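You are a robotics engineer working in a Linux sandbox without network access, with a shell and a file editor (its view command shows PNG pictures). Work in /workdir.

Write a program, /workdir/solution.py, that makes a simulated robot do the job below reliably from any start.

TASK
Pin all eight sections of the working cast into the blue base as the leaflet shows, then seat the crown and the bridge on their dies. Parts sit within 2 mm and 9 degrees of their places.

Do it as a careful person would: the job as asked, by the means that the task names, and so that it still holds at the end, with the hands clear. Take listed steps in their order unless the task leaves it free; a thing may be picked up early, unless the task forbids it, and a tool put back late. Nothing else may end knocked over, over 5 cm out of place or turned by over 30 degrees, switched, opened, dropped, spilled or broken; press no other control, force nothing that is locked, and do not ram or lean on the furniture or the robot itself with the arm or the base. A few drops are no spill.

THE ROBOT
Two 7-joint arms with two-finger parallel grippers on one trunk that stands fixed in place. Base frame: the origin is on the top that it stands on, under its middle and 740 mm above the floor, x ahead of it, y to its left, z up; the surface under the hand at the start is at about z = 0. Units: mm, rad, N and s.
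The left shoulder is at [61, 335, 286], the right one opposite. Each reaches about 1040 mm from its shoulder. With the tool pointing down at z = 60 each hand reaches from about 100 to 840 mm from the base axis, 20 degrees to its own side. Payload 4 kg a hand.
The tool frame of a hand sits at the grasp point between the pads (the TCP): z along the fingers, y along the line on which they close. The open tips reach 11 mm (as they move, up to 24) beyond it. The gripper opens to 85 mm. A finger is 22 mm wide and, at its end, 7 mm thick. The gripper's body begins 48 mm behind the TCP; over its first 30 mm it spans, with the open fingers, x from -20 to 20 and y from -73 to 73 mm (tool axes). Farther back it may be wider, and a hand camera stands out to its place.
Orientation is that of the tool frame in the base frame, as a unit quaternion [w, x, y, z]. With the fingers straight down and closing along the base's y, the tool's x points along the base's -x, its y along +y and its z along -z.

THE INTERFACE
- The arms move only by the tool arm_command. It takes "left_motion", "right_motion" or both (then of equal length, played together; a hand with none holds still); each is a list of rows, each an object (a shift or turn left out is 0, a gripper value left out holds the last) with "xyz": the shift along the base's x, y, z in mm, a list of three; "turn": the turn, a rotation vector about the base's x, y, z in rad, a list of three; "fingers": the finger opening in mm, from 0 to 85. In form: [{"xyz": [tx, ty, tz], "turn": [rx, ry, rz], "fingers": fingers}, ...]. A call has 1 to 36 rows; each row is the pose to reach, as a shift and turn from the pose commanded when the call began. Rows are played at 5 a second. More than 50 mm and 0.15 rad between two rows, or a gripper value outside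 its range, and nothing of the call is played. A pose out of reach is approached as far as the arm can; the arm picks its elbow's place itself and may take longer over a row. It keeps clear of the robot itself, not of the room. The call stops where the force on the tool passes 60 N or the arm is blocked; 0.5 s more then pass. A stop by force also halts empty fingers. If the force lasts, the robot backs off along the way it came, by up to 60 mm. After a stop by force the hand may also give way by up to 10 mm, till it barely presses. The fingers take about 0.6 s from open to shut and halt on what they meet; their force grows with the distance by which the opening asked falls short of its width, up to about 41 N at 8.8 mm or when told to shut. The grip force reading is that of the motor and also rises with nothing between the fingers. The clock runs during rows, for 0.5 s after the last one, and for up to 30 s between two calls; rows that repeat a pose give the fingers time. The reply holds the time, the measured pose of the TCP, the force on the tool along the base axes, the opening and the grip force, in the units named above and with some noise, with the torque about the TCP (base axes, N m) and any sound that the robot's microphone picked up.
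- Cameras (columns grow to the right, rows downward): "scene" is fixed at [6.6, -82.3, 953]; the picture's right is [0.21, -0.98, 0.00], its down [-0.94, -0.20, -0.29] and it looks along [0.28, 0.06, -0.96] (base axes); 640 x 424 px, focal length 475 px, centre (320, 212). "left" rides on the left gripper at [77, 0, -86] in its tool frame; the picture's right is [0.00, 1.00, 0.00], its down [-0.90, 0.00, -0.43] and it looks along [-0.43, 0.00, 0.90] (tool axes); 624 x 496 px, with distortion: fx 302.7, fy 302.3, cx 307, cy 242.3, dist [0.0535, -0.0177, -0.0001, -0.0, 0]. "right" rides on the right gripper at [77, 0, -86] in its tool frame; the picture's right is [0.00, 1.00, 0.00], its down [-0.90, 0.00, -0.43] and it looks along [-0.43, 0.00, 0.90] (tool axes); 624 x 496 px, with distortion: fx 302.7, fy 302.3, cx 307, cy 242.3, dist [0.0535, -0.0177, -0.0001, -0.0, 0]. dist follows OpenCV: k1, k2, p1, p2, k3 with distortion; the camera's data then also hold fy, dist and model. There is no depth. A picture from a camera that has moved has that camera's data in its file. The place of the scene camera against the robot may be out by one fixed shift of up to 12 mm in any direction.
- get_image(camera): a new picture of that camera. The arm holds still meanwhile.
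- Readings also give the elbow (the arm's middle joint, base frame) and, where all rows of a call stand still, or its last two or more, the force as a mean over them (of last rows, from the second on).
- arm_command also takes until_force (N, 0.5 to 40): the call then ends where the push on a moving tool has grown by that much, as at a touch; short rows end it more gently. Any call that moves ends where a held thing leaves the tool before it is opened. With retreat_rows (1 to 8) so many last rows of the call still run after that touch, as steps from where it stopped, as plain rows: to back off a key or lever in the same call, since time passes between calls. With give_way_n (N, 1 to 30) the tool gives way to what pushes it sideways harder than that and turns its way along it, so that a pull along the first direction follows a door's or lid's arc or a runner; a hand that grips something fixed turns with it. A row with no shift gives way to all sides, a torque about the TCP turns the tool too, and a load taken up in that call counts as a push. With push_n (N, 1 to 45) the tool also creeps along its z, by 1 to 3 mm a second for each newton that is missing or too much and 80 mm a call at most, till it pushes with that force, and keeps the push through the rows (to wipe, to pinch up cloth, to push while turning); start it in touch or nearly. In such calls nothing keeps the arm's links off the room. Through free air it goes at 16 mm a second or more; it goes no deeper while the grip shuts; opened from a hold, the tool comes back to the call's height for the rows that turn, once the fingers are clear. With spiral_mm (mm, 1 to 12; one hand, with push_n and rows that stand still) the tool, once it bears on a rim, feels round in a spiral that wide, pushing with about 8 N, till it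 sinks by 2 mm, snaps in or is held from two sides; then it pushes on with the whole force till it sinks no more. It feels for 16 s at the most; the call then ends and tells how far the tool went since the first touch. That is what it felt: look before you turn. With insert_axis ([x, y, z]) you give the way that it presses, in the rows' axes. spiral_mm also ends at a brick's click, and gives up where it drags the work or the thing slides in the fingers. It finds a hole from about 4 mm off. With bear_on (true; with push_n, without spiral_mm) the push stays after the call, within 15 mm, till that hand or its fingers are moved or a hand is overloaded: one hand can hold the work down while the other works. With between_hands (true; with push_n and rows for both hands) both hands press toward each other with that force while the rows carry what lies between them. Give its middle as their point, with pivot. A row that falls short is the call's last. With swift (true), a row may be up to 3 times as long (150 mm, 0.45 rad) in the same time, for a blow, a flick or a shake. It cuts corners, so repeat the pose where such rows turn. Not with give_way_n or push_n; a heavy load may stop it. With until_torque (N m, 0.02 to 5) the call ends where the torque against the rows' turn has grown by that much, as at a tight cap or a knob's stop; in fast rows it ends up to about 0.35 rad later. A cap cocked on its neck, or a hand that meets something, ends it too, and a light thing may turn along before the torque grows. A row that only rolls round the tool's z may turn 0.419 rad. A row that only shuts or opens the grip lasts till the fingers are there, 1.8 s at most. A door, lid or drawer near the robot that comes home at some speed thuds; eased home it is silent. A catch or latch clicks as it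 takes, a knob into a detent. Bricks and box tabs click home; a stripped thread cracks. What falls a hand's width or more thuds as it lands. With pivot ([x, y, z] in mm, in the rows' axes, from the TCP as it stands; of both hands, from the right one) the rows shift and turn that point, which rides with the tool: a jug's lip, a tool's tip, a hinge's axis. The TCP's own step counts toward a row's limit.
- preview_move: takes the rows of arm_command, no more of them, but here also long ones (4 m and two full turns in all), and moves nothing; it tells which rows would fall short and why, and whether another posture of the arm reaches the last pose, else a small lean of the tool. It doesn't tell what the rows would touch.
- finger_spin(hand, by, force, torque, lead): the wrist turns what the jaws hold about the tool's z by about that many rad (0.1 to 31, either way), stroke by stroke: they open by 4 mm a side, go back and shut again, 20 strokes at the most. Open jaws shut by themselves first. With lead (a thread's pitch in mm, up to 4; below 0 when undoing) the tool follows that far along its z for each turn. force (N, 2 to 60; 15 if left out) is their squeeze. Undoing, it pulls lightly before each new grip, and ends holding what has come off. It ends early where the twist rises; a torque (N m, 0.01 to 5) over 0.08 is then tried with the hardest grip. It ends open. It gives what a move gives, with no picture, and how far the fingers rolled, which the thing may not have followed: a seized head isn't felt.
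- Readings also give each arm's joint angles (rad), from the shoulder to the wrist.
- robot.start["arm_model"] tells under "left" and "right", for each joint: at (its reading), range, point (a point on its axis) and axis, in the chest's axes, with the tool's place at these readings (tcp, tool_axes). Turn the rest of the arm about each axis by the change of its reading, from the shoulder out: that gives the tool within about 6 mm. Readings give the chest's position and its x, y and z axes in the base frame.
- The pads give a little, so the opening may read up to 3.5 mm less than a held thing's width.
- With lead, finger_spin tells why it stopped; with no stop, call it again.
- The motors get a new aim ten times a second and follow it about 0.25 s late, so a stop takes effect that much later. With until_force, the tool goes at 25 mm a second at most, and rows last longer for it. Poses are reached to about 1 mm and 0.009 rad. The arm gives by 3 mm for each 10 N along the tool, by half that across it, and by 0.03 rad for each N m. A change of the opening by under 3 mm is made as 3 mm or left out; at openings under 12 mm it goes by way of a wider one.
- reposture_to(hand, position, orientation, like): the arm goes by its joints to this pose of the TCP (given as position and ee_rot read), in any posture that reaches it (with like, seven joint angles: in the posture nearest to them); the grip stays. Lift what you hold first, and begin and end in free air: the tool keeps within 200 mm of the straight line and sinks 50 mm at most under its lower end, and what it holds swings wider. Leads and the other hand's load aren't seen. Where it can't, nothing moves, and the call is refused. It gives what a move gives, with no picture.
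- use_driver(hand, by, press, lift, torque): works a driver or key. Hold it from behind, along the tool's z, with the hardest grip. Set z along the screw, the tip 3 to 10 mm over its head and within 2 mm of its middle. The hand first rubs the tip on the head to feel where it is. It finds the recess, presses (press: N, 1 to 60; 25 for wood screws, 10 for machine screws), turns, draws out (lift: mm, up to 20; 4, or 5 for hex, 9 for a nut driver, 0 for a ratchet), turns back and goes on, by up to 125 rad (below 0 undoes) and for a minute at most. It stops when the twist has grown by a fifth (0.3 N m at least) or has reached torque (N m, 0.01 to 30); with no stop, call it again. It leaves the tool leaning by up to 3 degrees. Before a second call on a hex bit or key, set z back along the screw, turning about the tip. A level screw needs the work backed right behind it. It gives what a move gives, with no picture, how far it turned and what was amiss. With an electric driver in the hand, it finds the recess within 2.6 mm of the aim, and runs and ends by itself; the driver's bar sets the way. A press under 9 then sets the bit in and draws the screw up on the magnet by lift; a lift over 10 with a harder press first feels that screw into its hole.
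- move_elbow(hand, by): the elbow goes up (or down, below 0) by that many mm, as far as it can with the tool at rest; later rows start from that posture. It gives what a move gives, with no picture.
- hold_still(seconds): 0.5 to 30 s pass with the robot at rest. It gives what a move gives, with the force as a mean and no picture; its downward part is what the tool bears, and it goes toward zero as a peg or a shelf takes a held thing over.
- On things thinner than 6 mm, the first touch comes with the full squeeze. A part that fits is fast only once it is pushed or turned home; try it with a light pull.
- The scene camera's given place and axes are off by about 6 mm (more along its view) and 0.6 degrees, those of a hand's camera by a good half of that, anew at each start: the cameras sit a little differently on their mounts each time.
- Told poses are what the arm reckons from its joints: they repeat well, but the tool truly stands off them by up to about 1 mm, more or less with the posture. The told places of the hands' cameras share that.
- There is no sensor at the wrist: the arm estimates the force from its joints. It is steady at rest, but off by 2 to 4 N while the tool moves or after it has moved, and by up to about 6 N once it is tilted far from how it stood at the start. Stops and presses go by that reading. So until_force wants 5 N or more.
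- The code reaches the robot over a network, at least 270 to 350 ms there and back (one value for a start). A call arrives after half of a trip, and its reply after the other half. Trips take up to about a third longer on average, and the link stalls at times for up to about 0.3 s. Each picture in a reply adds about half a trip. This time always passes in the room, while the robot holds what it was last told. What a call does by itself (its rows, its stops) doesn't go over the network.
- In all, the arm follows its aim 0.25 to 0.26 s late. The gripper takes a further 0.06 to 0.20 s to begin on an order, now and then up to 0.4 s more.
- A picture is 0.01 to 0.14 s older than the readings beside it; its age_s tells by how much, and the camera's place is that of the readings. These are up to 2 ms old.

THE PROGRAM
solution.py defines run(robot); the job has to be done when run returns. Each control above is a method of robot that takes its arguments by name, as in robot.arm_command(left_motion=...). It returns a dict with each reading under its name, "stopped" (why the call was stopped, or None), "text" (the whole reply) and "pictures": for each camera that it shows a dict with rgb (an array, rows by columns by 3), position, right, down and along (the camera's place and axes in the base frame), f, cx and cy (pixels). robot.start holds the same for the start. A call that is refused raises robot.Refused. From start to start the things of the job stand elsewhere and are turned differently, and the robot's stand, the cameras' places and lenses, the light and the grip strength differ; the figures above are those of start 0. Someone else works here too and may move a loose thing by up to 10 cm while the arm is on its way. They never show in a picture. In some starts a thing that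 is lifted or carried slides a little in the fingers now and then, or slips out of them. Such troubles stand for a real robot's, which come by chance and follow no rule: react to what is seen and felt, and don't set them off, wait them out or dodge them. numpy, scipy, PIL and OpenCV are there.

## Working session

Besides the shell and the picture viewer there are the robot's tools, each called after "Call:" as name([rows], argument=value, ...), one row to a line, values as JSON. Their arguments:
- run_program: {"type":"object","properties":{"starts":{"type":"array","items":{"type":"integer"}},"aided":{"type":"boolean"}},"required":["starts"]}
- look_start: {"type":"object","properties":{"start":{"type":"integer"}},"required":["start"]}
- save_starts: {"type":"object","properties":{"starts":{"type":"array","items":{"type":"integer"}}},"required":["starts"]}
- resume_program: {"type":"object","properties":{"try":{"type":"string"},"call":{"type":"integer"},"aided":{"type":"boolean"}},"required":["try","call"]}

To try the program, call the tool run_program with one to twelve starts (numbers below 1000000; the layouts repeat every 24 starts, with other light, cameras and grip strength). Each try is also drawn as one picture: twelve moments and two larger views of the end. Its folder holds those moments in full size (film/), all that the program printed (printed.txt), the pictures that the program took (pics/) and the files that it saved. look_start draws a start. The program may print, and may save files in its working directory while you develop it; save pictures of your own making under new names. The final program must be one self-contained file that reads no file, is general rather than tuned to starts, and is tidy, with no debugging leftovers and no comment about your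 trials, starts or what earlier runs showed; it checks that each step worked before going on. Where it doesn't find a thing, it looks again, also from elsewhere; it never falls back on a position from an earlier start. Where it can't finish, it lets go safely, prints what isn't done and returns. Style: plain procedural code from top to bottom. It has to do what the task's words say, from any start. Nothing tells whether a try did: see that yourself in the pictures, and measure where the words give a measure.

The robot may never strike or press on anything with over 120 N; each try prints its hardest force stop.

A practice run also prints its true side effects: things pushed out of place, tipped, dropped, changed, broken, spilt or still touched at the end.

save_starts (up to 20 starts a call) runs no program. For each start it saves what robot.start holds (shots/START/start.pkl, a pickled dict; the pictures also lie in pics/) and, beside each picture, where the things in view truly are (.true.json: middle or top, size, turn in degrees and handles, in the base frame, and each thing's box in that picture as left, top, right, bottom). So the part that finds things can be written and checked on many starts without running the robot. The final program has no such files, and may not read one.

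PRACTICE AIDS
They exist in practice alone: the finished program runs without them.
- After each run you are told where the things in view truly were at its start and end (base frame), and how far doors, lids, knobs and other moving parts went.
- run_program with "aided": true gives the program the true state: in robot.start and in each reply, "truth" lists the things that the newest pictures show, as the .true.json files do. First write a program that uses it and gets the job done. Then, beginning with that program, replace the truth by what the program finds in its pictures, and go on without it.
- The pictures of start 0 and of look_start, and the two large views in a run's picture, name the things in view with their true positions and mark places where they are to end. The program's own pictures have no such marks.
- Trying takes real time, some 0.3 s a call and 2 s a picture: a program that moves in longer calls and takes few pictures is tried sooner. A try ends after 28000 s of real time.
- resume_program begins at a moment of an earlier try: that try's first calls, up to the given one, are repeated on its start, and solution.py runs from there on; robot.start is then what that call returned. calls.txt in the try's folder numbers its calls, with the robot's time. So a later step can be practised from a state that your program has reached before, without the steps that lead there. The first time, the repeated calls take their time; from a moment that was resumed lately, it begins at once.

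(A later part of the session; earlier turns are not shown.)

```bash
cd /workdir && cat src/f_job.py
```

```text
# ---------------------------------------------------------------- moving one part

def sight(hand, name):
    """Measures where the base or a holder stands; if it doesn't show, looks again from higher up."""
    pose = state.aim[hand]
    if locate(look(hand), name):
        return True
    higher = shift(z=120) @ pose
    shown = in_reach(hand, [higher]) and move(hand, [higher]) and locate(look(hand), name)
    return move(hand, [pose]) and shown


def grasp(part, plan, source):
    """Comes down on a part, looking as it goes, and grips it. Gives its pose in the tool's frame, or None."""
    hand, origin = plan.hand, state.where[part.name]
    for gap, back in (70, 36), (plan.width + PLAY, 0):
        fingers(hand, gap)
        if origin:
            shown, seen = sight(hand, origin), home(part, origin)
        else:
            seen, share = fit_loose([look(hand)], part, source, (1, 1, 0.6, 0.01, 0.01, 0.02))
            trace('refit', (seen - source)[:3, 3], round(share, 2))
            shown, seen = back == 0 or share > 0.25, seen if share > 0.4 else source
        if not shown or distance(source, seen) > 15:
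            return None
        source = seen
        fingers(hand, plan.width + PLAY)
        before = source @ plan.grip @ shift(z=-36)
        move(hand, [at_height(before, state.aim[hand][2, 3] - 5) if back else before @ shift(z=5)])
        if lower(hand, source @ plan.grip @ shift(z=-back), step=5) > 1.5:
            move(hand, [before @ shift(z=-15)], step=15)
            return None
    state.where[part.name], state.last = None, source
    fingers(hand, plan.width + 2)
    fingers(hand, plan.width - 3.4)
    state.loaded = True
    held = inverse(plan.grip)
    if holding(hand) and part.name == 'crown' and not origin and abs(held[1, 2]) < 0.5:
        # It is nearly square, and the fingers tell its two widths apart better than pictures do.
        if abs(finger_gap(hand) + 0.15 - np.ptp(part.skin[:, int(abs(held[1, 0]) > 0.7)])) < 0.3:
            state.last, state.loaded = source @ turn(z=np.pi / 2), False
            trace('QUARTER')
    if not holding(hand):
        let_go(hand, plan.width)
        return None
    held[[0, 2], 3] = (inverse(tool(hand)) @ source)[[0, 2], 3]
    return held


def let_go(hand, width):
    """Opens the fingers gently and draws them back."""
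    state.loaded = False
    fingers(hand, width + 1.5)
    fingers(hand, width + 6)
    move(hand, [state.aim[hand] @ shift(z=-40)], step=15)


def carry(hand, goal):
    """Takes a held part to a pose. Tells whether it got there, still held."""
    for _ in range(3):
        here = state.aim[hand]
        over_it = distance(here, at_height(goal, here[2, 3])) < 3 and angle(here, goal) < 0.15
        path = [goal] if over_it else route(hand, here, goal)[1]
        arrived = bool(path) and move(hand, path)
        if not holding(hand):
            return False
        if arrived:
            return True
    return False


def show_held(part, hand, held, name):
    """Takes a picture of a held part, if the arm allows with the bare middle of the base behind it."""
    pose = state.aim[hand]
    eye, middle = (pose @ state.mount[hand])[:3, 3], centre_of(part, pose @ held)
    behind = eye + (middle - eye) * (eye[2] - BASE_TOP) / (eye[2] - middle[2])
    step = (state.place['base'][:3, 3] - behind) * (1, 1, 0)
    for share in (1, 0.5) if name == 'base' and np.linalg.norm(step) < 90 else ():
        goal = shift(*share * step) @ pose
        if np.isfinite(strain(hand, [goal])) and in_reach(hand, [goal, pose]):
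            move(hand, [goal])
            break
    return look(hand)


def free_step(part, hand, held):
    """The shift that sets a held part down on a bare spot of the base, or None."""
    base, pose = state.place['base'], state.aim[hand]
    points = moved(pose @ held, np.vstack(part.bodies + part.pins))
    feet = points[points[:, 2] < points[:, 2].min() + 1.5]
    tips = moved(pose, box((0, 0, tip_reach(finger_gap(hand))), (22, finger_gap(hand) + 16, 0)))
    standing = KDTree(np.vstack([moved(home(other, 'base'), other.skin)[:, :2] for other in parts_on('base')]
                                + [base[:2, 3] + (200, 0)]))
    holes = KDTree(moved(base, list(HOLES.values()))[:, :2])
    best = 1.5, None
    for spot in lattice(24, 30, 3):
        step = moved(base, (*spot, 0)) - (*feet[:, :2].mean(0), feet[:, 2].min())
        room = min(standing.query((np.vstack([points, tips]) + step)[:, :2])[0].min(),
                   holes.query((feet + step)[:, :2])[0].min() - 3,
                   *[cv2.pointPolygonTest(BASE_RIM, tuple(foot[:2]), True) for foot in moved(inverse(base), feet + step)])
        if room > best[0]:
            best = room, shift(*step)
    return best[1]


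def feel_depth(part, hand, held):
    """Touches the base with a held part to learn how deep it sits, which pictures don't tell well."""
    pose, step = state.aim[hand], free_step(part, hand, held)
    ray = centre_of(part, pose @ held) - (pose @ state.mount[hand])[:3, 3]
    if step is None or ray[2] > -0.5 * np.linalg.norm(ray):
        return held
    over = at_height(step @ pose, pose[2, 3])
    if not in_reach(hand, [over, step @ pose]) or not move(hand, [over]):
        return held
    felt = [lower(hand, shift(z=-5) @ step @ pose, step=1) - 5]
    while len(felt) < 4 and (len(felt) < 2 or abs(felt[-1] - felt[-2]) > 0.7):
        move(hand, [shift(z=5) @ state.aim[hand]])
        felt.append(lower(hand, shift(z=-5) @ step @ pose, step=0.7) - 5)
    trace('felt', np.round(felt, 1))
    move(hand, [over, pose])
    return inverse(pose) @ shift(*-ray * felt[-1] / ray[2]) @ pose @ held if -4 < felt[-1] < 12 else held


def insert(part, hand, held, width, name):
    """Puts a held part into the base or into its holder and lets go. Tells whether it did."""
    away = -0.45 * sum(np.sign(other.teeth[0] - part.teeth[0]) for other in neighbours(part)) * (name == 'base')
    # Pushed into its holder the wrong way round, a pin would wedge and take the holder along; so it drops in.
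    end = 6.5 if part.pins and name != 'base' else -2
    for count, aside in enumerate([(away, 0), (away + 0.6, 0), (away - 0.6, 0), (0, 0),
                                   (1.4, 0), (-1.4, 0), (0, 1.3), (0, -1.3)]):
        if not carry(hand, shift(z=44) @ home(part, name) @ inverse(held)):
            return False
        view = show_held(part, hand, held, name)
        if not holding(hand) or abs(finger_gap(hand) - width) > 2:
            return False
        seen = fit_held(view, part, held)
        locate(view, name, [moved(view.tool @ seen, body) for body in part.bodies])
        slid = np.linalg.norm(centre_of(part, seen) - centre_of(part, held))
        if name == 'base' and (slid > 0.9 or count == 2):
            seen = fit_held(view, part, feel_depth(part, hand, seen))
        held = seen
        move(hand, [at_height(home(part, name) @ inverse(held), state.aim[hand][2, 3]),
                    shift(z=30) @ home(part, name) @ inverse(held)])
        view = look(hand)
        if not locate(view, name, [moved(view.tool @ held, body) for body in part.bodies]):
            sight(hand, name)
        goal = home(part, name) @ shift(*aside) @ inverse(held)
        if distance(goal, at_height(state.aim[hand], goal[2, 3])) > 10:
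            continue
        move(hand, [shift(z=part.reach + 16) @ goal])
        left = lower(hand, shift(z=end) @ goal, step=1) + end
        trace('LEFT', part.name, np.round(aside, 2), round(left, 1), moved(inverse(goal @ held), (tool(hand) @ held)[:3, 3]))
        if left < part.reach - 1.6 and holding(hand):
            let_go(hand, finger_gap(hand))
            return True
        move(hand, [shift(z=44) @ goal], step=15)
    return False


def check_seat(part, hand, name):
    """Looks whether a part that was just let go is home; in doubt, from several sides."""
    fingers(hand, 70)
    view = look(hand)
    locate(view, name)
    state.last = home(part, name)
    if (sitting([view], part, name) > 0.08
            or sitting([view] + views_round(centre_of(part, state.last)), part, name) > 0):
        state.where[part.name] = name
    else:
        state.misfit = state.last
        trace('NOT SEATED')


def on_table(part, pose):
    """A pose turned like the given one in which a part touches the table with its centre over the origin."""
    lowest = moved(pose, part.whole)[:, 2].min()
    return shift(*-centre_of(part, pose)[:2], -lowest) @ pose


def set_down(part, hand, held, pose):
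    """Lays a held part down in a pose or, if the arm can't get there, on what lies under the hand."""
    goal = pose @ inverse(held)
    if holding(hand) and not carry(hand, shift(z=30) @ goal):
        goal = at_height(state.aim[hand], goal[2, 3])
    state.last = at_height(tool(hand) @ held, 0)
    if holding(hand):
        lower(hand, shift(z=-4) @ goal, step=1.5)
        let_go(hand, finger_gap(hand))
    else:
        state.misses += 1
        trace('LOST', state.last[:3, 3])


def approach(plan, source, onward):
    """Takes a plan's hand over the part, if the robot can go on from there to grip it and along a path."""
    hand, start = plan.hand, source @ plan.grip
    before = start @ shift(z=-36)
    trace('plan', round(plan.cost, 2), plan.hand, plan.grip[:3, 2], plan.grip[:3, 3], round(plan.width, 1), plan.drop)
    over = min((shift(z=z) @ before for z in (64, 48, 32, 16)), key=lambda pose: np.floor(strain(hand, [pose])))
    known = len(state.refused[hand])
    if travel(hand, over, [before, start] + onward, plan.width + PLAY):
        state.busy = hand
        return True
    if len(state.refused[hand]) == known:
        state.refused[hand].append(start)
    return False


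def take(part, holds, source, target):
    """Brings a hand to a part and grips it. Gives the plan followed and the part's pose in the tool's frame, or Nones."""
    for _ in range(6):
        ways = plans(holds, source, target)
        if not ways:
            break
        plan = ways[state.misses // 2 % len(ways)]
        if approach(plan, source, plan.path):
            return plan, grasp(part, plan, source)
    return None, None


def transfer(part, source, name, target=None, holds=None):
    """Takes a part to the base, to its holder or, with no name, to a pose on the table.

    Tells whether there was a way to try. Whatever happens, the hand ends empty.
    """
    origin = state.where[part.name]
    target = home(part, name) if name else target
    plan, held = take(part, holds or grips(part, source, target), source, target)
    if held is None:
        state.misses += plan is not None
        return plan is not None
    hand, lifted = plan.hand, shift(z=16 if source[2, 2] > 0.8 else 4) @ state.aim[plan.hand]
    move(hand, [lifted] if origin else [lifted, lifted @ shift(z=-25)], step=8)
    state.misfit = None
    for goal in (name, origin) if name else ():
        if goal and holding(hand) and insert(part, hand, held, plan.width, goal):
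            check_seat(part, hand, goal)
            return True
    if name and holding(hand):
        # It doesn't fit the way it is held, so it has to be looked at and taken anew.
        state.misfit, target = source, shift(*free_spots()[0]) @ on_table(part, source)
    set_down(part, hand, held, target)
    return True


# ---------------------------------------------------------------- when a part is hard to reach, or has fallen

HARD = 4.3  # a plan that costs more needs a steeply slanting hand or passes close by something
HAUL = 43  # a holder is slid this far, once at the most


def elbow_room(points):
    """How far points on the table lie from the robot's mast and columns, and from the leaflet."""
    x, y, _ = moved(inverse(state.place['leaflet']), points).T
    off_robot = [np.hypot(*(points - foot).T[:2]) - radius for foot, _, radius in robot_rods('left')[2:]]
    return np.min(off_robot + [np.maximum(-y, np.abs(x) - 210)], 0)


def troubles(name, poses):
    """How hard it would be to fetch each part of a holder in its turn, if the holder stood in each of these poses."""
    place, where, costs = state.place[name], dict(state.where), []
    for part in PARTS:
        if where[part.name] == name:
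            target = home(part, 'base')
            holds = grips(part, home(part, name), target)
            for pose in poses:
                state.place[name] = pose
                map_obstacles(without=part)
                cramp = max(0, 2.8 - elbow_room(home(part, name)[None, :3, 3])[0] / 30)
                costs.append(min(effort(holds, home(part, name), target), 8) + cramp)
            state.place[name] = place
        state.where[part.name] = 'base'
    state.where = where
    return np.reshape(costs, (-1, len(poses)))


def haul(name):
    """Slides a holder a little, by a part that stands in it, to bring its parts into reach. Tells whether it did."""
    if name in state.hauled:
        return False
    others = KDTree(np.vstack([moved(state.place[other], SKIN[other]) for other in SKIN if other != name]))
    place = state.place[name]
    poses = [shift(HAUL * np.cos(way), HAUL * np.sin(way)) @ place @ turn(z=yaw)
             for way in np.radians(range(0, 360, 45)) for yaw in (0, 0.25, -0.25)]
    rims = [moved(pose, SKIN[name]) for pose in poses]
    poses = [pose for pose, rim in zip(poses, rims) if min(others.query(rim)[0].min(), elbow_room(rim).min()) > 10]
    if not poses:
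        return False
    costs = (troubles(name, poses) ** 2).sum(0) + [25 * angle(pose, place) for pose in poses]
    for part in sorted(parts_on(name), key=lambda part: -len(part.pins)):
        # On a single pin the holder may swivel, which takes its middle farther.
        step = between(place, poses[costs.argmin()], 1 if len(part.pins) > 1 else 0.8) @ inverse(place)
        source = home(part, name)
        for plan in plans(grips(part, source, source, may_drop=False), source, source)[:4]:
            hand, end = plan.hand, step @ source @ plan.grip
            trace('HAUL', name, (step @ place - place)[:2, 3], round(yaw_of(step), 2), part.name)
            if np.isfinite(strain(hand, [end])) and approach(plan, source, [end]):
                gripped = grasp(part, plan, source) is not None
                if gripped:
                    move(hand, [step @ state.aim[hand]], step=4)
                    let_go(hand, finger_gap(hand))
                    state.place[name] = step @ state.place[name]
                    state.hauled.append(name)
                state.where[part.name] = name
                move(hand, [shift(z=50) @ state.aim[hand]])
                return sight(hand, name) and gripped
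    return False


def find(part):
    """Searches for a part, first round where it last was. Gives its pose, or None."""
    for middle in [centre_of(part, state.last)] + [state.place[name][:3, 3] for name in SKIN]:
        for spot in stray_spots(views_round(middle, rise=170), part, middle) + [centre_of(part, home(part, 'base'))]:
            views = views_round(spot)
            pose = loose_pose(views, part, spot)
            for name in part.holder, 'base':
                seat = home(part, name)
                there = pose is not None and distance(pose @ part.centre, seat @ part.centre) < 1.5 and pose[2, 2] > 0.98
                if there or (np.hypot(*(centre_of(part, seat) - spot)[:2]) < 15 and sitting(views, part, name) > 0):
                    state.where[part.name] = name
                    return seat
            if pose is not None:
                # The crown looks alike after each quarter turn; the least turn since it was last known is the likeliest.
                twins = [pose @ turn(z=quarter * np.pi / 2) for quarter in range(4 if part.name == 'crown' else 1)]
                state.last = min(twins, key=lambda twin: angle(twin, state.last))
                return state.last
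    return None


def free_spots():
    """A few places with room all round, on the strip of the table where the base and the holders stand."""
    strip = lattice(440, 180, 20) - (0, 60)
    points = moved(state.place['base'], np.c_[strip, np.full(len(strip), -BASE_TOP)])
    room = np.minimum(state.obstacles.query(points)[0], elbow_room(points) - 40).clip(max=70)
    score = room - 0.15 * np.hypot(points[:, 0] - 330, np.maximum(np.abs(points[:, 1]) - 250, 0))
    spots = []
    while len(spots) < 5:
        spots.append(points[score.argmax()])
        score[np.linalg.norm(points - spots[-1], axis=1) < 110] = -np.inf
    return spots


def steady_rests(part):
    """The ways in which a part stays lying when it is laid down a little askew, all clearly different."""
    corners, found = hull_of(part, part.bodies), []
    tilts = [turn(0.26 * np.cos(way), 0.26 * np.sin(way)) for way in np.radians(range(0, 360, 30))]
    rises = [(min(-moved(tilt @ pose, corners)[:, 2].min() + (tilt @ pose)[2, 3] for tilt in tilts) - pose[2, 3], pose)
             for pose in rests(part)]
    for rise, pose in sorted(rises, key=lambda item: -item[0]):
        if rise > 0.05 and all(pose[2, :3] @ other[2, :3] < 0.85 for other in found):
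            found.append(on_table(part, pose @ inverse(part.centre)))
    return found


def stand_up_costs(part, poses):
    """How hard it is to stand a part up from each of some poses in which it lies the same way up."""
    costs = np.full(len(poses), np.inf)
    for name in 'base', part.holder:
        target = home(part, name)
        holds = [hold for hold in grips(part, poses[0], target)
                 if any(np.isfinite(strain(hand, [target @ hold.grip @ turn(z=flip)]))
                        for hand in HANDS for flip in (0, np.pi))]
        extra = 0 if name == 'base' or neighbours(part) else 8
        costs = np.minimum(costs, [effort(holds, pose, target) + extra for pose in poses])
    return costs


def topples(part, source, lying):
    """Poses that take less turning than a way of lying, and from which a part falls into it; each with its risk."""
    now, then = source[2, :3], lying[2, :3]
    found = []
    for via in [now] if now @ then > -0.8 else [(0, 0, 1)] if part.pins else [(1, 0, 0), (-1, 0, 0)]:
        axis = np.cross(via, then)
        poses = [on_table(part, lying @ turn(*tilt * axis / np.linalg.norm(axis))) for tilt in np.arange(0, 2, 0.04)]
        brink = np.argmax(np.diff([centre_of(part, pose)[2] for pose in poses])[6:] < 0) + 6
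        found += [(2 + rise / 4, shift(z=rise) @ poses[brink - 6]) for rise in (0, 6, 12)]
    return found


def relay(part, source):
    """Lays a part on a free spot, turned so that it can be stood up from there, or nearer to that.

    Tells whether there was a way to try.
    """
    ways = steady_rests(part)
    frames = [level(*spot, yaw) for spot in free_spots() for yaw in np.radians(range(0, 360, 45))]
    staged = [stand_up_costs(part, [frame @ lying for frame in frames]) for lying in ways]
    nearest = max(ways, key=lambda lying: lying[2, :3] @ source[2, :3])
    options, best = [], 40
    for lying, costs in sorted(zip(ways, staged), key=lambda item: item[1].min()):
        detour = min(later.min() + 12 - 6 * lying[2, :3] @ other[2, :3] for other, later in zip(ways, staged))
        detour += 5 * sum(lying[2, :3] @ old[2, :3] > 0.85 for old in state.laid + [source])
        for risk, release in [(0, lying)] + ([] if lying is nearest else topples(part, source, lying)):
            # A cap that is laid on its side is apt to roll over.
            later = np.minimum(costs, detour) + risk + 8 * (part.kind == 'cap' and abs(lying[2, 2]) < 0.8)
            if later.min() + 2 > best:
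                continue
            holds = grips(part, source, frames[0] @ release, may_drop=False, rough=lying is nearest or risk > 0)
            for cost, frame in sorted(zip(later, frames), key=lambda item: item[0]) if holds else ():
                fresh = all(distance(frame @ lying, old) > 30 or angle(frame @ lying, old) > 0.4 for old in state.laid)
                if fresh and cost + holds[0].cost < best:
                    cost += effort(holds, source, frame @ release)
                    options.append((cost, frame @ lying, frame @ release, holds))
                    best = min(best, cost)
    for cost, lying, release, holds in sorted(options, key=lambda option: option[0])[:3]:
        trace('RELAY', round(cost, 2), lying[:3, 3].round(), lying[2, :3].round(1), round(np.degrees(angle(lying, release))), moved(release, part.whole)[:, 2].min().round(), np.array([min(costs) for costs in staged]))
        if cost < 40 and transfer(part, source, None, release, holds):
            state.laid.append(lying)
            return True
    return False


def sweeps(part, source):
    """Strokes of the shut fingers that push a loose part out of a narrow place: cost, hand and poses, easiest first."""
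    map_obstacles()
    points = moved(source, part.whole[::5])
    tips = skin([box((0, 0, -19), (22, 15, 38))], 3)
    floor = HOLDER_TOP * (points[:, 2].min() > HOLDER_TOP - 3)
    found = []
    for yaw in np.radians(range(0, 360, 15)) if state.obstacles.query(points)[0].min() < 20 else ():
        way = level(*points.mean(0)[:2], floor, yaw)
        rooms = np.array([state.obstacles.query(points + along * way[:3, 0])[0] for along in range(0, 41, 5)])
        rubbing, room = (rooms < 1.2).mean(1), rooms[-1].min()
        if rubbing.max() > rubbing[0] + 0.05 or room < 6:
            continue
        ahead, across, _ = moved(inverse(way), points).T
        for aside, lean, spin in product(range(-16, 17, 2), (0, 0.15, -0.15, 0.3, -0.3, 0.5, -0.5), range(2)):
            tip = shift(y=aside) @ turn(x=lean) @ turn(z=spin * np.pi / 2) @ DOWN
            x, y, z = moved(tip, tips).T
            low = y[z < z.min() + 6]
            lane = (across > low.min() - 2) & (across < low.max() + 2)
            if lane.mean() < 0.25:
                continue
            stroke = [way @ shift(ahead[lane].min() - x.max() + along, 0, 1.5 - z.min()) @ tip for along in range(-3, 38, 5)]
            if all(state.obstacles.query(moved(pose, tips), distance_upper_bound=1.4)[0].min() > 2 for pose in stroke):
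                for hand, flip in product(state.camera_fix, (0, np.pi)):
                    poses = [pose @ turn(z=flip) @ shift(z=-tip_reach(0)) for pose in stroke[::4]]
                    cost = strain(hand, poses) + abs(lean) - 2 * lane.mean() + 10 / room + 10 * rubbing.max()
                    found.append((cost, hand, poses))
    return sorted([item for item in found if np.isfinite(item[0])], key=lambda item: item[0])


def sweep(part, source):
    """Pushes a part that can't be gripped where it lies into the open. Tells whether there was a way to try."""
    for _, hand, poses in sweeps(part, source)[:40:5]:
        above = [pose @ shift(z=-100) for pose in poses]
        trace('SWEEP', hand, poses[0][:3, 3], poses[-1][:3, 3], poses[0][:3, 2])
        if travel(hand, above[0], poses + above[-1:], 0):
            fingers(hand, 0)
            if lower(hand, poses[0], step=3) < 1.5:
                lower(hand, poses[-1], force=10, step=1.5)
            move(hand, [state.aim[hand] @ shift(z=-100)], step=15)
            state.busy, state.laid = hand, []
            return True
    return False


# ---------------------------------------------------------------- the job

def fit_in(part):
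    """Brings a part to its seat in the base from wherever it is. Tells whether it ends there."""
    state.misses, state.misfit, state.laid = 0, None, []
    for _ in range(15):
        origin = state.where[part.name]
        source = home(part, origin) if origin else find(part)
        origin = state.where[part.name]
        if origin == 'base' or source is None:
            break
        # A part that lies on its side and has to go between others is first stood up in its holder.
        # The rest go there only if they must, as a pin that is in the wrong way round may jam in it.
        names = ['base'] if origin or not (neighbours(part) or state.laid) else ['base', part.holder]
        if neighbours(part) and source[2, 2] < 0.8:
            names.reverse()
        if not (any(transfer(part, source, name) for name in names) or (origin and haul(origin))
                or relay(part, source) or (not origin and sweep(part, source))):
            break
    return state.where[part.name] == 'base'


def begin(robot):
    state.robot, state.reply = robot, robot.start
    state.limits = {hand: np.array(robot.start['arm_model'][hand]['range']) for hand in HANDS}
    state.aim = {hand: tool(hand) for hand in HANDS}
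    state.asked = {hand: 85 for hand in HANDS}
    state.mount = {hand: inverse(tool(hand)) @ camera_pose(robot.start['pictures'][hand]) for hand in HANDS}
    state.where = {part.name: part.holder for part in PARTS}
    state.refused = {hand: [] for hand in HANDS}
    state.camera_fix, state.busy, state.loaded, state.hauled = {}, None, False, []


def prepare():
    """Readies the hands' cameras, that of the hand nearer to the base last, and brings cramped holders into reach."""
    map_obstacles()
    for hand in sorted(HANDS, key=lambda hand: SIDE[hand] * state.place['base'][1, 3]):
        calibrate(hand)
    for name in HOLDERS:
        if troubles(name, [state.place[name]]).max() > HARD:
            haul(name)


def fit_all(parts):
    """Seats parts in turn, looks at the result from several sides, and tries once more with what isn't home."""
    for part in parts:
        trace('=====', part.name)
        fit_in(part)
    trace('=====', 'end')
    views = views_round(state.place['base'][:3, 3])
    for part in parts:
        if state.where[part.name] == 'base':
            state.where[part.name], state.last = None, home(part, 'base')
            trace('final', round(sitting(views, part, 'base'), 2))
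            if sitting(views, part, 'base') > -0.03:
                state.where[part.name] = 'base'
        fit_in(part)


def run(robot):
    begin(robot)
    if not survey():
        print('Not done: the base, the holders and the leaflet were not all found.')
        return
    prepare()
    fit_all([part for part in PARTS if part.kind != 'cap'])
    pinned = {tooth for part in parts_on('base') for tooth in part.teeth}
    fit_all([part for part in PARTS if part.kind == 'cap' and pinned.issuperset(part.teeth)])
    for hand in HANDS:
        park(hand)
    missing = [part.name for part in PARTS if state.where[part.name] != 'base']
    print('Not seated: ' + ', '.join(missing) if missing else 'All sections, the crown and the bridge are seated.')
```

```bash
cd /workdir && cat src/e_job.py && cat src/d_motion.py
```

```text
# ---------------------------------------------------------------- the survey

def survey():
    """Finds the base, the leaflet and both holders from high up. Tells whether it did."""
    views = []
    order = HANDS if tool('left')[1, 3] + tool('right')[1, 3] < 0 else HANDS[::-1]
    for x, y in (250, 170), (300, 330), (220, 150):
        for hand in order:
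            over = shift(x, y * SIDE[hand], 420)
            if swing_to(hand, over @ DOWN):
                for lean in 0, 0.35:
                    move(hand, [over @ turn(y=lean) @ DOWN])
                    views.append(look(hand))
        if not views:
            continue
        found = {'base': search(views, base_pattern(), doubt=180), 'leaflet': search(views, leaflet_pattern())}
        holders = {name: search(views, holder_pattern(name)) for name in HOLDERS}
        surer, other = sorted(holders, key=lambda name: -holders[name][0])
        found[surer] = holders[surer]
        found[other] = search(views, holder_pattern(other), avoid=[holders[surer][1]])
        trace('survey', {k: (round(float(s), 2), p[:2, 3].round(), round(np.degrees(yaw_of(p)))) for k, (s, p) in found.items()})
        if min(score for score, _ in found.values()) > 0.4:
            state.place = {name: pose for name, (_, pose) in found.items()}
            state.place['base'] = at_height(state.place['base'], BASE_TOP)
            return True
    return False


def stands(hand, point, count, rise=0):
    """Poses, well apart, from which the hand's camera has a clear view of a point."""
    poses = []
    for back, up in (0, 74), (0, 120), (70, 120), (0, 170), (140, 170):
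        for yaw in np.radians(np.arange(0, 360, 30)) if len(poses) <= count else ():
            pose = level(*point[:2], max(point[2] + up + rise, up + 40), yaw) @ shift(x=-back) @ DOWN
            eye = (pose @ state.mount[hand])[:3, 3]
            blocked = not rise and any(hidden(point[None] + (0, 0, 1), eye, body)[0] for body in supports())
            if not blocked and strain(hand, [pose]) < 0.7:
                poses.append(pose)
    poses.sort(key=lambda pose: solve_arm(hand, pose)[6])
    return [poses[round(n)] for n in np.linspace(0, len(poses) - 1, min(count, len(poses)))]


def views_from(hand, poses):
    views = []
    for pose in poses:
        if travel(hand, shift(z=max(CARRY - pose[2, 3], 0)) @ pose):
            fingers(hand, 85)
            if move(hand, [pose]):
                views.append(look(hand))
    return views


def calibrate(hand):
    """Views the base from all round to learn how the hand's camera sits. Without that a hand isn't used."""
    for rise in 0, 45, 90:
        poses = stands(hand, state.place['base'][:3, 3], 4, rise)
        result = fit_camera(views_from(hand, [shift(z=110) @ pose for pose in poses[:1]] + poses))
        trace('calibration', hand, result and (result[0], result[1][:3, 3], np.degrees(yaw_of(result[1])), result[2]))
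        if result and result[2] < 0.25:
            state.camera_fix[hand], state.place['base'] = result[:2]
            state.busy = hand
            return


def views_round(point, rise=0):
    """Pictures of a point from three sides, taken with the busy hand if it can, and lined up on the base."""
    map_obstacles()
    views = []
    for hand in sorted(state.camera_fix, key=lambda hand: hand != state.busy):
        poses = stands(hand, point, 3, rise)
        if len(views) < 2 and poses:
            views += views_from(hand, poses)
            state.busy = hand
    for view in views:
        view.camera = state.place['base'] @ inverse(base_seen(view)) @ view.camera
    return views


# ---------------------------------------------------------------- choosing a grip

PLAY = 8  # the fingers open by this much more than a part's width
ASIDES = np.arange(-13.5, 13.6, 0.75)


def finger_depths(frame, middle, width):
    """How far along a frame's z open fingers can go before they touch, for each shift along its x."""
    near = state.obstacles.data[state.obstacles.query_ball_point(frame[:3, 3], 60)]
    table = np.c_[frame[:2, 3] + lattice(45, 45, 1.5), np.full(61 ** 2, -0.7)]
    x, y, z = moved(inverse(frame), np.vstack([near, table])).T
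    out = np.abs(y - middle) - width / 2
    # The soft pads slide a little way past what they only brush; the fingers' backs slope outward.
    z = np.where(out > -0.3, z + 3 * np.maximum(1 - out, 0) + 2 * np.maximum(out - PLAY / 2 - 8, 0), np.inf)
    return np.array([z[np.abs(x - aside) < 11.6].min(initial=np.inf) for aside in ASIDES])


def flush(part, grip, width):
    """A grip turned about the part's upright so that both pads lie flat on what is between them, and its width."""
    x, _, z = moved(inverse(grip), part.skin).T
    inside = part.skin[(np.abs(x) < 11) & (z < tip_reach(width))]
    trials = [shift(*inside.mean(0)) @ turn(z=yaw) @ shift(*-inside.mean(0)) @ grip for yaw in SWIVELS]
    grip = min(trials, key=lambda trial: round(np.ptp(moved(inverse(trial), inside)[:, 1]), 1))
    across = moved(inverse(grip), inside)[:, 1]
    return grip @ shift(y=(across.min() + across.max()) / 2), np.ptp(across)


def wobble(part, grip, width):
    """How much narrower a part gets between the pads by twisting a little. The squeeze would make it do so."""
    points = moved(inverse(grip), part.whole)
    points = points[(np.abs(points[:, 0]) < 11) & (points[:, 2] < tip_reach(width))]
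    twisted = points @ loft((0.07, 0.07, 1, 0))[:, (0, 2, 1)].T / np.hypot(1, 0.07)
    return np.ptp(points[:, 1]) - np.ptp(twisted, axis=0).min()


def best_grip(part, frame, on_sides, source, target, may_drop):
    """The best place for the pads when the tool is turned like a frame of the part, or None.

    Pads that don't lie on its broad sides have to reach well past the points that they press.
    Where neighbours stop the fingers, the part is let go above its target and drops home.
    """
    points = moved(inverse(frame), part.skin if on_sides else part.whole)
    middle, width, _ = pinch(points)
    past = 1 + (part.kind == 'cap') if on_sides else 7
    widest = points[np.abs(points[:, 1] - middle) > width / 2 - 0.25]
    deepest = np.minimum(finger_depths(source @ frame, middle, width) - 2, widest[:, 2].max() + past)
    options = []
    for drop in np.linspace(0, part.reach - 2.6, 4 if may_drop else 1):
        depths = finger_depths(shift(z=drop) @ target @ frame, middle, width) - (0 if drop else 1.5)
        for aside, depth in zip(ASIDES, np.minimum(deepest, depths)):
            y, span, area = pinch(points, aside, depth) if on_sides else pinch(points, aside, depth - 1, 9)
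            if area > (10 if on_sides else 1) and abs(span - width) < 0.5:
                cost = 12 / np.sqrt(area + 3 * (not on_sides)) + 0.7 * drop / part.reach + 0.015 * abs(aside)
                options.append(SimpleNamespace(cost=cost, width=span, drop=drop,
                                               grip=frame @ shift(aside, y, depth - tip_reach(span))))
    best = None
    for option in sorted(options, key=lambda option: option.cost)[:60:3]:
        if best is None or option.cost < best.cost:
            if on_sides:
                option.grip, option.width = flush(part, option.grip, option.width)
            option.wobble = max(wobble(part, option.grip, option.width) - 0.2, 0)
            option.cost += 6 * option.wobble
            best = option if best is None or option.cost < best.cost else best
    return best


def grips(part, source, target, may_drop=True, rough=False):
    """Ways to hold a part that suit two poses of it, best first. In a rough grip it may twist."""
    map_obstacles(without=part)
    lines = [(part.middle, 0, 8), (part.middle @ turn(z=np.pi / 2), 1, 8)]
    lines += [(inverse(source) @ level(*centre_of(part, source), yaw), 2, 16) for yaw in np.radians(range(0, 180 * rough, 15))]
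    found = []
    for line, extra, step in lines:
        for tilt in np.radians(range(-176, 177, step)):
            frame = line @ turn(y=tilt) @ DOWN
            leans = np.arccos([-(pose @ frame)[2, 2].clip(-1, 1) for pose in (source, target)])
            grip = best_grip(part, frame, not extra, source, target, may_drop) if leans.max() < 1.25 else None
            if grip and (rough or grip.wobble < 0.1):
                grip.cost += 2 * np.linalg.norm(leans) + extra
                found.append(grip)
    return sorted(found, key=lambda grip: grip.cost)


def plans(holds, source, target, count=4):
    """Ways to carry a part from one pose to another in one of these grips, easiest first."""
    found = []
    for hold in holds:
        if len(found) >= count and hold.cost > min(plan.cost for plan in found):
            break
        for hand in state.camera_fix:
            for grip in hold.grip, hold.grip @ turn(z=np.pi):
                if all(np.isfinite(strain(hand, [pose @ grip])) for pose in (target, source)):
                    cost, path = route(hand, source @ grip, shift(z=hold.drop) @ target @ grip)
                    if path:
                        found.append(SimpleNamespace(cost=hold.cost + cost + 0.6 * (hand != state.busy), hand=hand,
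                                                     grip=grip, width=hold.width, drop=hold.drop, path=path))
    return sorted(found, key=lambda plan: plan.cost)


def effort(holds, source, target):
    return min([plan.cost for plan in plans(holds, source, target, 1)] + [np.inf])

# ---------------------------------------------------------------- the arms

HANDS = 'left', 'right'
SIDE = {'left': 1, 'right': -1}
DOWN = np.diag([-1.0, 1, -1, 1])
LOW = 92  # at this height a hand and its load clear a holder
CARRY = 136  # at this height a hand and its load clear the cast
HIGH = 380  # above everything on the table

# Balls (x, y, z, radius) in the tool's frame: those that cover the hand behind its fingertips,
# and the fuller ones that the robot keeps clear of itself.
HAND_BALLS = np.array([(0, 24, -25, 17), (0, -24, -25, 17), (0, 38, -62, 26), (0, -38, -62, 26),
                       (0, 0, -100, 42), (-45, 0, -105, 26), (82, 0, -98, 24), (62, 0, -160, 36),
                       (0, 0, -160, 46), (0, 0, -230, 50), (0, 0, -310, 60)], float)
GUARD_BALLS = np.array([(0, 32, -36, 47), (0, -32, -36, 47), (0, 0, -91, 44), (-46, 0, -109, 21), (87, 0, -95, 16),
                        (52, 0, -156, 47), (0, 0, -154, 47), (0, 0, -231, 36), (0, 0, -328, 41)], float)


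def robot_rods(hand):
    """Rods (one end, other end, radius) for the camera mast, the other, parked arm, the columns and the mast's foot."""
    other = -330 * SIDE[hand]
    rods = [((-3, 0, 39), (-181, 0, 948), 23), ((60, other, 286), (105, 1.2 * other, 700), 63)]
    for y in 330, -330:
        rods += [((60, y, 0), (60, y, 150), 41), ((60, y, 190), (60, y, 286), 64)]
    return rods + [((2, 0, 0), (2, 0, 60), 30)]


def tool(hand):
    """The measured pose of a hand."""
    pose = shift(*state.reply[hand + '_position'])
    pose[:3, :3] = Rotation.from_quat(np.roll(state.reply[hand + '_ee_rot'], -1)).as_matrix()
    return pose


def finger_gap(hand):
    return state.reply[hand + '_finger_gap']


def solve_arm(hand, goal):
    """Joint angles that reach a pose with the elbow straight up, or None."""
    upper, fore, side = 421.0, 314.5, SIDE[hand]
    x, y, z = moved(goal, (0, 0, -309.5)) - (60, 330 * side, 286)
    bend = (x * x + y * y + z * z - upper ** 2 - fore ** 2) / (2 * upper * fore)
    if abs(bend) > 0.99:
        return None
    elbow, bearing = np.arccos(bend), np.arctan2(y, x)
    shoulder = np.arctan2(np.hypot(x, y), z) - np.arctan2(fore * np.sin(elbow), upper + fore * bend)
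    wrist = (turn(z=bearing) @ turn(y=shoulder + elbow)).T @ goal
    way = 1 if abs(np.arctan2(wrist[1, 2], wrist[0, 2])) < 2 else -1
    return np.array([-side * bearing, shoulder, 0, elbow, side * np.arctan2(way * wrist[1, 2], way * wrist[0, 2]),
                     way * np.arccos(wrist[2, 2].clip(-1, 1)), side * np.arctan2(-way * wrist[2, 1], way * wrist[2, 0])])


def map_obstacles(without=None):
    """Gathers points on all that stands on the work place, for the tests of clearance."""
    points = [moved(state.place[name], SKIN[name]) for name in SKIN]
    points += [moved(state.place['leaflet'], LEAFLET_FOOT), moved(state.place['base'], FENCE)]
    points += [moved(home(part, name), part.skin) for name in SKIN for part in parts_on(name) if part is not without]
    state.obstacles = KDTree(np.vstack(points))


def clearance(hand, pose):
    """How far the hand, behind its fingertips, stays from the things and from the robot itself."""
    balls = moved(pose, HAND_BALLS[:, :3])
    on_leaflet = moved(inverse(state.place['leaflet']), balls)
    off_leaflet = np.max([on_leaflet @ (0, -np.cos(LEAFLET_LEAN), np.sin(LEAFLET_LEAN)),
                          np.abs(on_leaflet[:, 0]) - 210, balls[:, 2] - 255], 0) - 15
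    off_things = state.obstacles.query(balls, distance_upper_bound=80)[0]
    room = np.min([balls[:, 2] - 2, off_leaflet, off_things - 2] - HAND_BALLS[:, 3])
    balls = moved(pose, GUARD_BALLS[:, :3])
    for one, other, radius in robot_rods(hand):
        rod = np.subtract(other, one)
        nearest = one + np.clip((balls - one) @ rod / (rod @ rod), 0, 1)[:, None] * rod
        room = min(room, np.min(np.linalg.norm(balls - nearest, axis=1) - radius - GUARD_BALLS[:, 3]))
    return room


def strain(hand, path):
    """How near a path comes to obstacles and joint limits: 0 is easy, infinity impossible."""
    worst, before = 0.0, None
    limits = state.limits[hand]
    for pose in path:
        barred = any(distance(pose, other) < 15 and angle(pose, other) < 0.2 for other in state.refused[hand])
        room = 0 if barred else clearance(hand, pose)
        joints = solve_arm(hand, pose) if room > 0 else None
        if joints is None or (before is not None and np.abs(joints - before).max() > 2):
            return np.inf
        spare = np.minimum(joints - limits[:, 0], limits[:, 1] - joints)
        if spare.min() < 0.015:
            return np.inf
        tight = [1 - room / 12, 1 - spare[6] / 0.7, 1 - spare.min() / 0.06, 1 - joints[3] / 0.6]
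        worst, before = max(worst, np.maximum(tight, 0).sum()), joints
    return worst


def heading(pose):
    """The turn of the line on which the fingers close."""
    return np.arctan2(pose[1, 1], pose[0, 1])


def crossing(first, last, swing, bow):
    """Poses on the way from one to another that swing round the upright by so much and bow aside by so much."""
    way = (last - first)[:2, 3]
    aside = bow * np.array([-way[1], way[0]]) / (np.linalg.norm(way) + 1)
    last = last.copy()
    last[:3, :3] = turn(z=-swing)[:3, :3] @ last[:3, :3]
    path = []
    for share in np.linspace(0, 1, 3 + 3 * bool(bow) + int(abs(swing) / 0.8 + distance(first, last) / 90)):
        path.append(shift(*aside * np.sin(np.pi * share)) @ between(first, last, share))
        path[-1][:3, :3] = turn(z=share * swing)[:3, :3] @ path[-1][:3, :3]
    return path


def route(hand, start, goal):
    """The easiest way up, across and down from one pose to another: its strain and its poses."""
    best = np.inf, None
    short = wrapped(heading(goal) - heading(start))
    for z, bow in (CARRY, 0), (200, 0), (CARRY, 45), (CARRY, -45), (260, 0), (200, 60), (200, -60):
        detour = (z - CARRY) / 200 + abs(bow) / 120
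        z = max(z, min(start[2, 3], goal[2, 3]))
        for swing in short, short - 2 * np.pi * np.sign(short):
            if best[0] > detour + 0.3:
                path = crossing(at_height(start, z), at_height(goal, z), swing, bow) + [goal]
                if bow:
                    path[0], path[-2] = (at_height(pose, max(pose[2, 3], LOW)) for pose in (start, goal))
                best = min(best, (detour + strain(hand, [start] + path), path), key=lambda item: item[0])
    return best


def as_row(start, pose, gap=None):
    row = {'xyz': (pose - start)[:3, 3].tolist(), 'turn': rotation_vector(pose @ inverse(start)).tolist()}
    return row if gap is None else dict(row, fingers=float(gap))


def send(hand, poses, gap=None, **options):
    """Plays poses as one call. Gives why the call stopped early, or None."""
    rows = [as_row(state.aim[hand], pose, gap) for pose in poses]
    state.reply = state.robot.arm_command(**{hand + '_motion': rows}, **options)
    state.aim[hand] = poses[-1]
    trace_move(hand, poses[-1])
    return state.reply['stopped']


def steps_to(start, goal, step):
    count = max(distance(start, goal) / step, angle(start, goal) / 0.14)
    return [between(start, goal, share) for share in np.linspace(0, 1, 2 + int(count))[1:]]


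def move(hand, path, step=40):
    """Moves through free air along a list of poses. Tells whether the hand got there."""
    poses = [state.aim[hand]]
    for pose in path:
        if not np.allclose(pose, poses[-1], atol=0.005):
            poses += steps_to(poses[-1], pose, step)
    poses = poses[1:] + [path[-1]]
    stopped = None
    while poses and not stopped:
        stopped, poses = send(hand, poses[:21]), poses[21:]
    miss = distance(tool(hand), path[-1])
    # Small misses are the joints' play and average out; large ones mean that the aim has changed.
    state.aim[hand] = tool(hand) if stopped or miss > 1.5 else between(path[-1], tool(hand), 0.3)
    return not stopped and miss < 6 and angle(tool(hand), path[-1]) < 0.04


def lower(hand, goal, force=7, step=2.0):
    """Goes straight on to a pose but stops at a touch. Gives the length of the way that is left."""
    start = state.aim[hand]
    length = distance(start, goal)
    stopped = send(hand, steps_to(start, goal, max(step, length / 34)), until_force=force)
    way = (goal - start)[:3, 3] / length
    left = (goal - tool(hand))[:3, 3] @ way
    if stopped:
        state.aim[hand] = shift(*-left * way) @ goal
    return left


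def fingers(hand, gap):
    if abs(gap - state.asked[hand]) > 0.1:
        state.asked[hand] = gap
        send(hand, [state.aim[hand]], gap)


def holding(hand):
    """Whether a part is between the fingers. A grip that has gone slack is first tightened."""
    while state.loaded and finger_gap(hand) < state.asked[hand] + 1.3:
        state.loaded = state.asked[hand] > 3
        fingers(hand, max(min(state.asked[hand], finger_gap(hand)) - 3.4, 0))
    return state.loaded


def in_reach(hand, path, gap=None, final=False):
    """Asks the robot whether it can follow a path from where the hand is.

    Poses that it refuses for its own body's sake, or when no better posture is left to try, are remembered.
    """
    rows = [as_row(state.aim[hand], pose, gap) for pose in path]
    text = state.robot.preview_move(**{hand + '_motion': rows})['text']
    trace('preview', text[:200] if 'fall short' in text else 'ok')
    if final or 'body' in text:
        for numbers in re.findall(r'fall short: row ([\d, ]+)', text):
            state.refused[hand] += [path[int(number) - 1] for number in re.findall(r'\d+', numbers)]
    return 'fall short' not in text


def aloft(hand, pose):
    """An upright pose above everything, as nearly over a given one as the arm reaches."""
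    shoulder = np.array([60, 330 * SIDE[hand]])
    out = pose[:2, 3] - shoulder
    place = shoulder + out * np.clip(np.linalg.norm(out), 220, 520) / np.linalg.norm(out)
    return level(*place, max(HIGH, pose[2, 3]), heading(pose) - np.pi / 2) @ DOWN


def swing_to(hand, goal):
    """Lifts the hand above everything, takes it across by its joints and lets it down to a pose."""
    if tool(hand)[2, 3] < HIGH - 30:
        here = state.aim[hand]
        move(hand, [at_height(here, max(CARRY, here[2, 3])), aloft(hand, here)])
    over = aloft(hand, goal)
    joints = solve_arm(hand, over)
    if joints is None or tool(hand)[2, 3] < HIGH - 45:
        return False
    try:
        state.reply = state.robot.reposture_to(
            hand=hand, position=over[:3, 3].tolist(), like=joints.tolist(),
            orientation=np.roll(Rotation.from_matrix(over[:3, :3]).as_quat(), 1).tolist())
    except state.robot.Refused as why:
        trace('refused', hand, over[:3, 3], why)
        return False
    arrived = not state.reply['stopped'] and distance(tool(hand), over) < 6
    state.aim[hand] = over if arrived else tool(hand)
    trace_move(hand, over)
    if not arrived or np.allclose(goal, over):
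        return arrived
    path = route(hand, over, goal)[1] if goal[2, 3] < HIGH else [goal]
    return bool(path) and in_reach(hand, path, final=True) and move(hand, path)


def park(hand):
    if SIDE[hand] * tool(hand)[1, 3] < 600:
        swing_to(hand, shift(280, 660 * SIDE[hand], HIGH) @ DOWN)


def travel(hand, goal, onward=(), gap=None):
    """Takes a hand to a pose from which it can follow an onward path, with the other hand out of the way."""
    park('left' if hand == 'right' else 'right')
    if state.aim[hand][2, 3] < HIGH - 30 or distance(state.aim[hand], aloft(hand, goal)) < 100:
        path = route(hand, state.aim[hand], goal)[1]
        if path and in_reach(hand, path + list(onward), gap) and move(hand, path):
            return True
    return swing_to(hand, goal) and (not onward or in_reach(hand, onward, gap, final=True))
```

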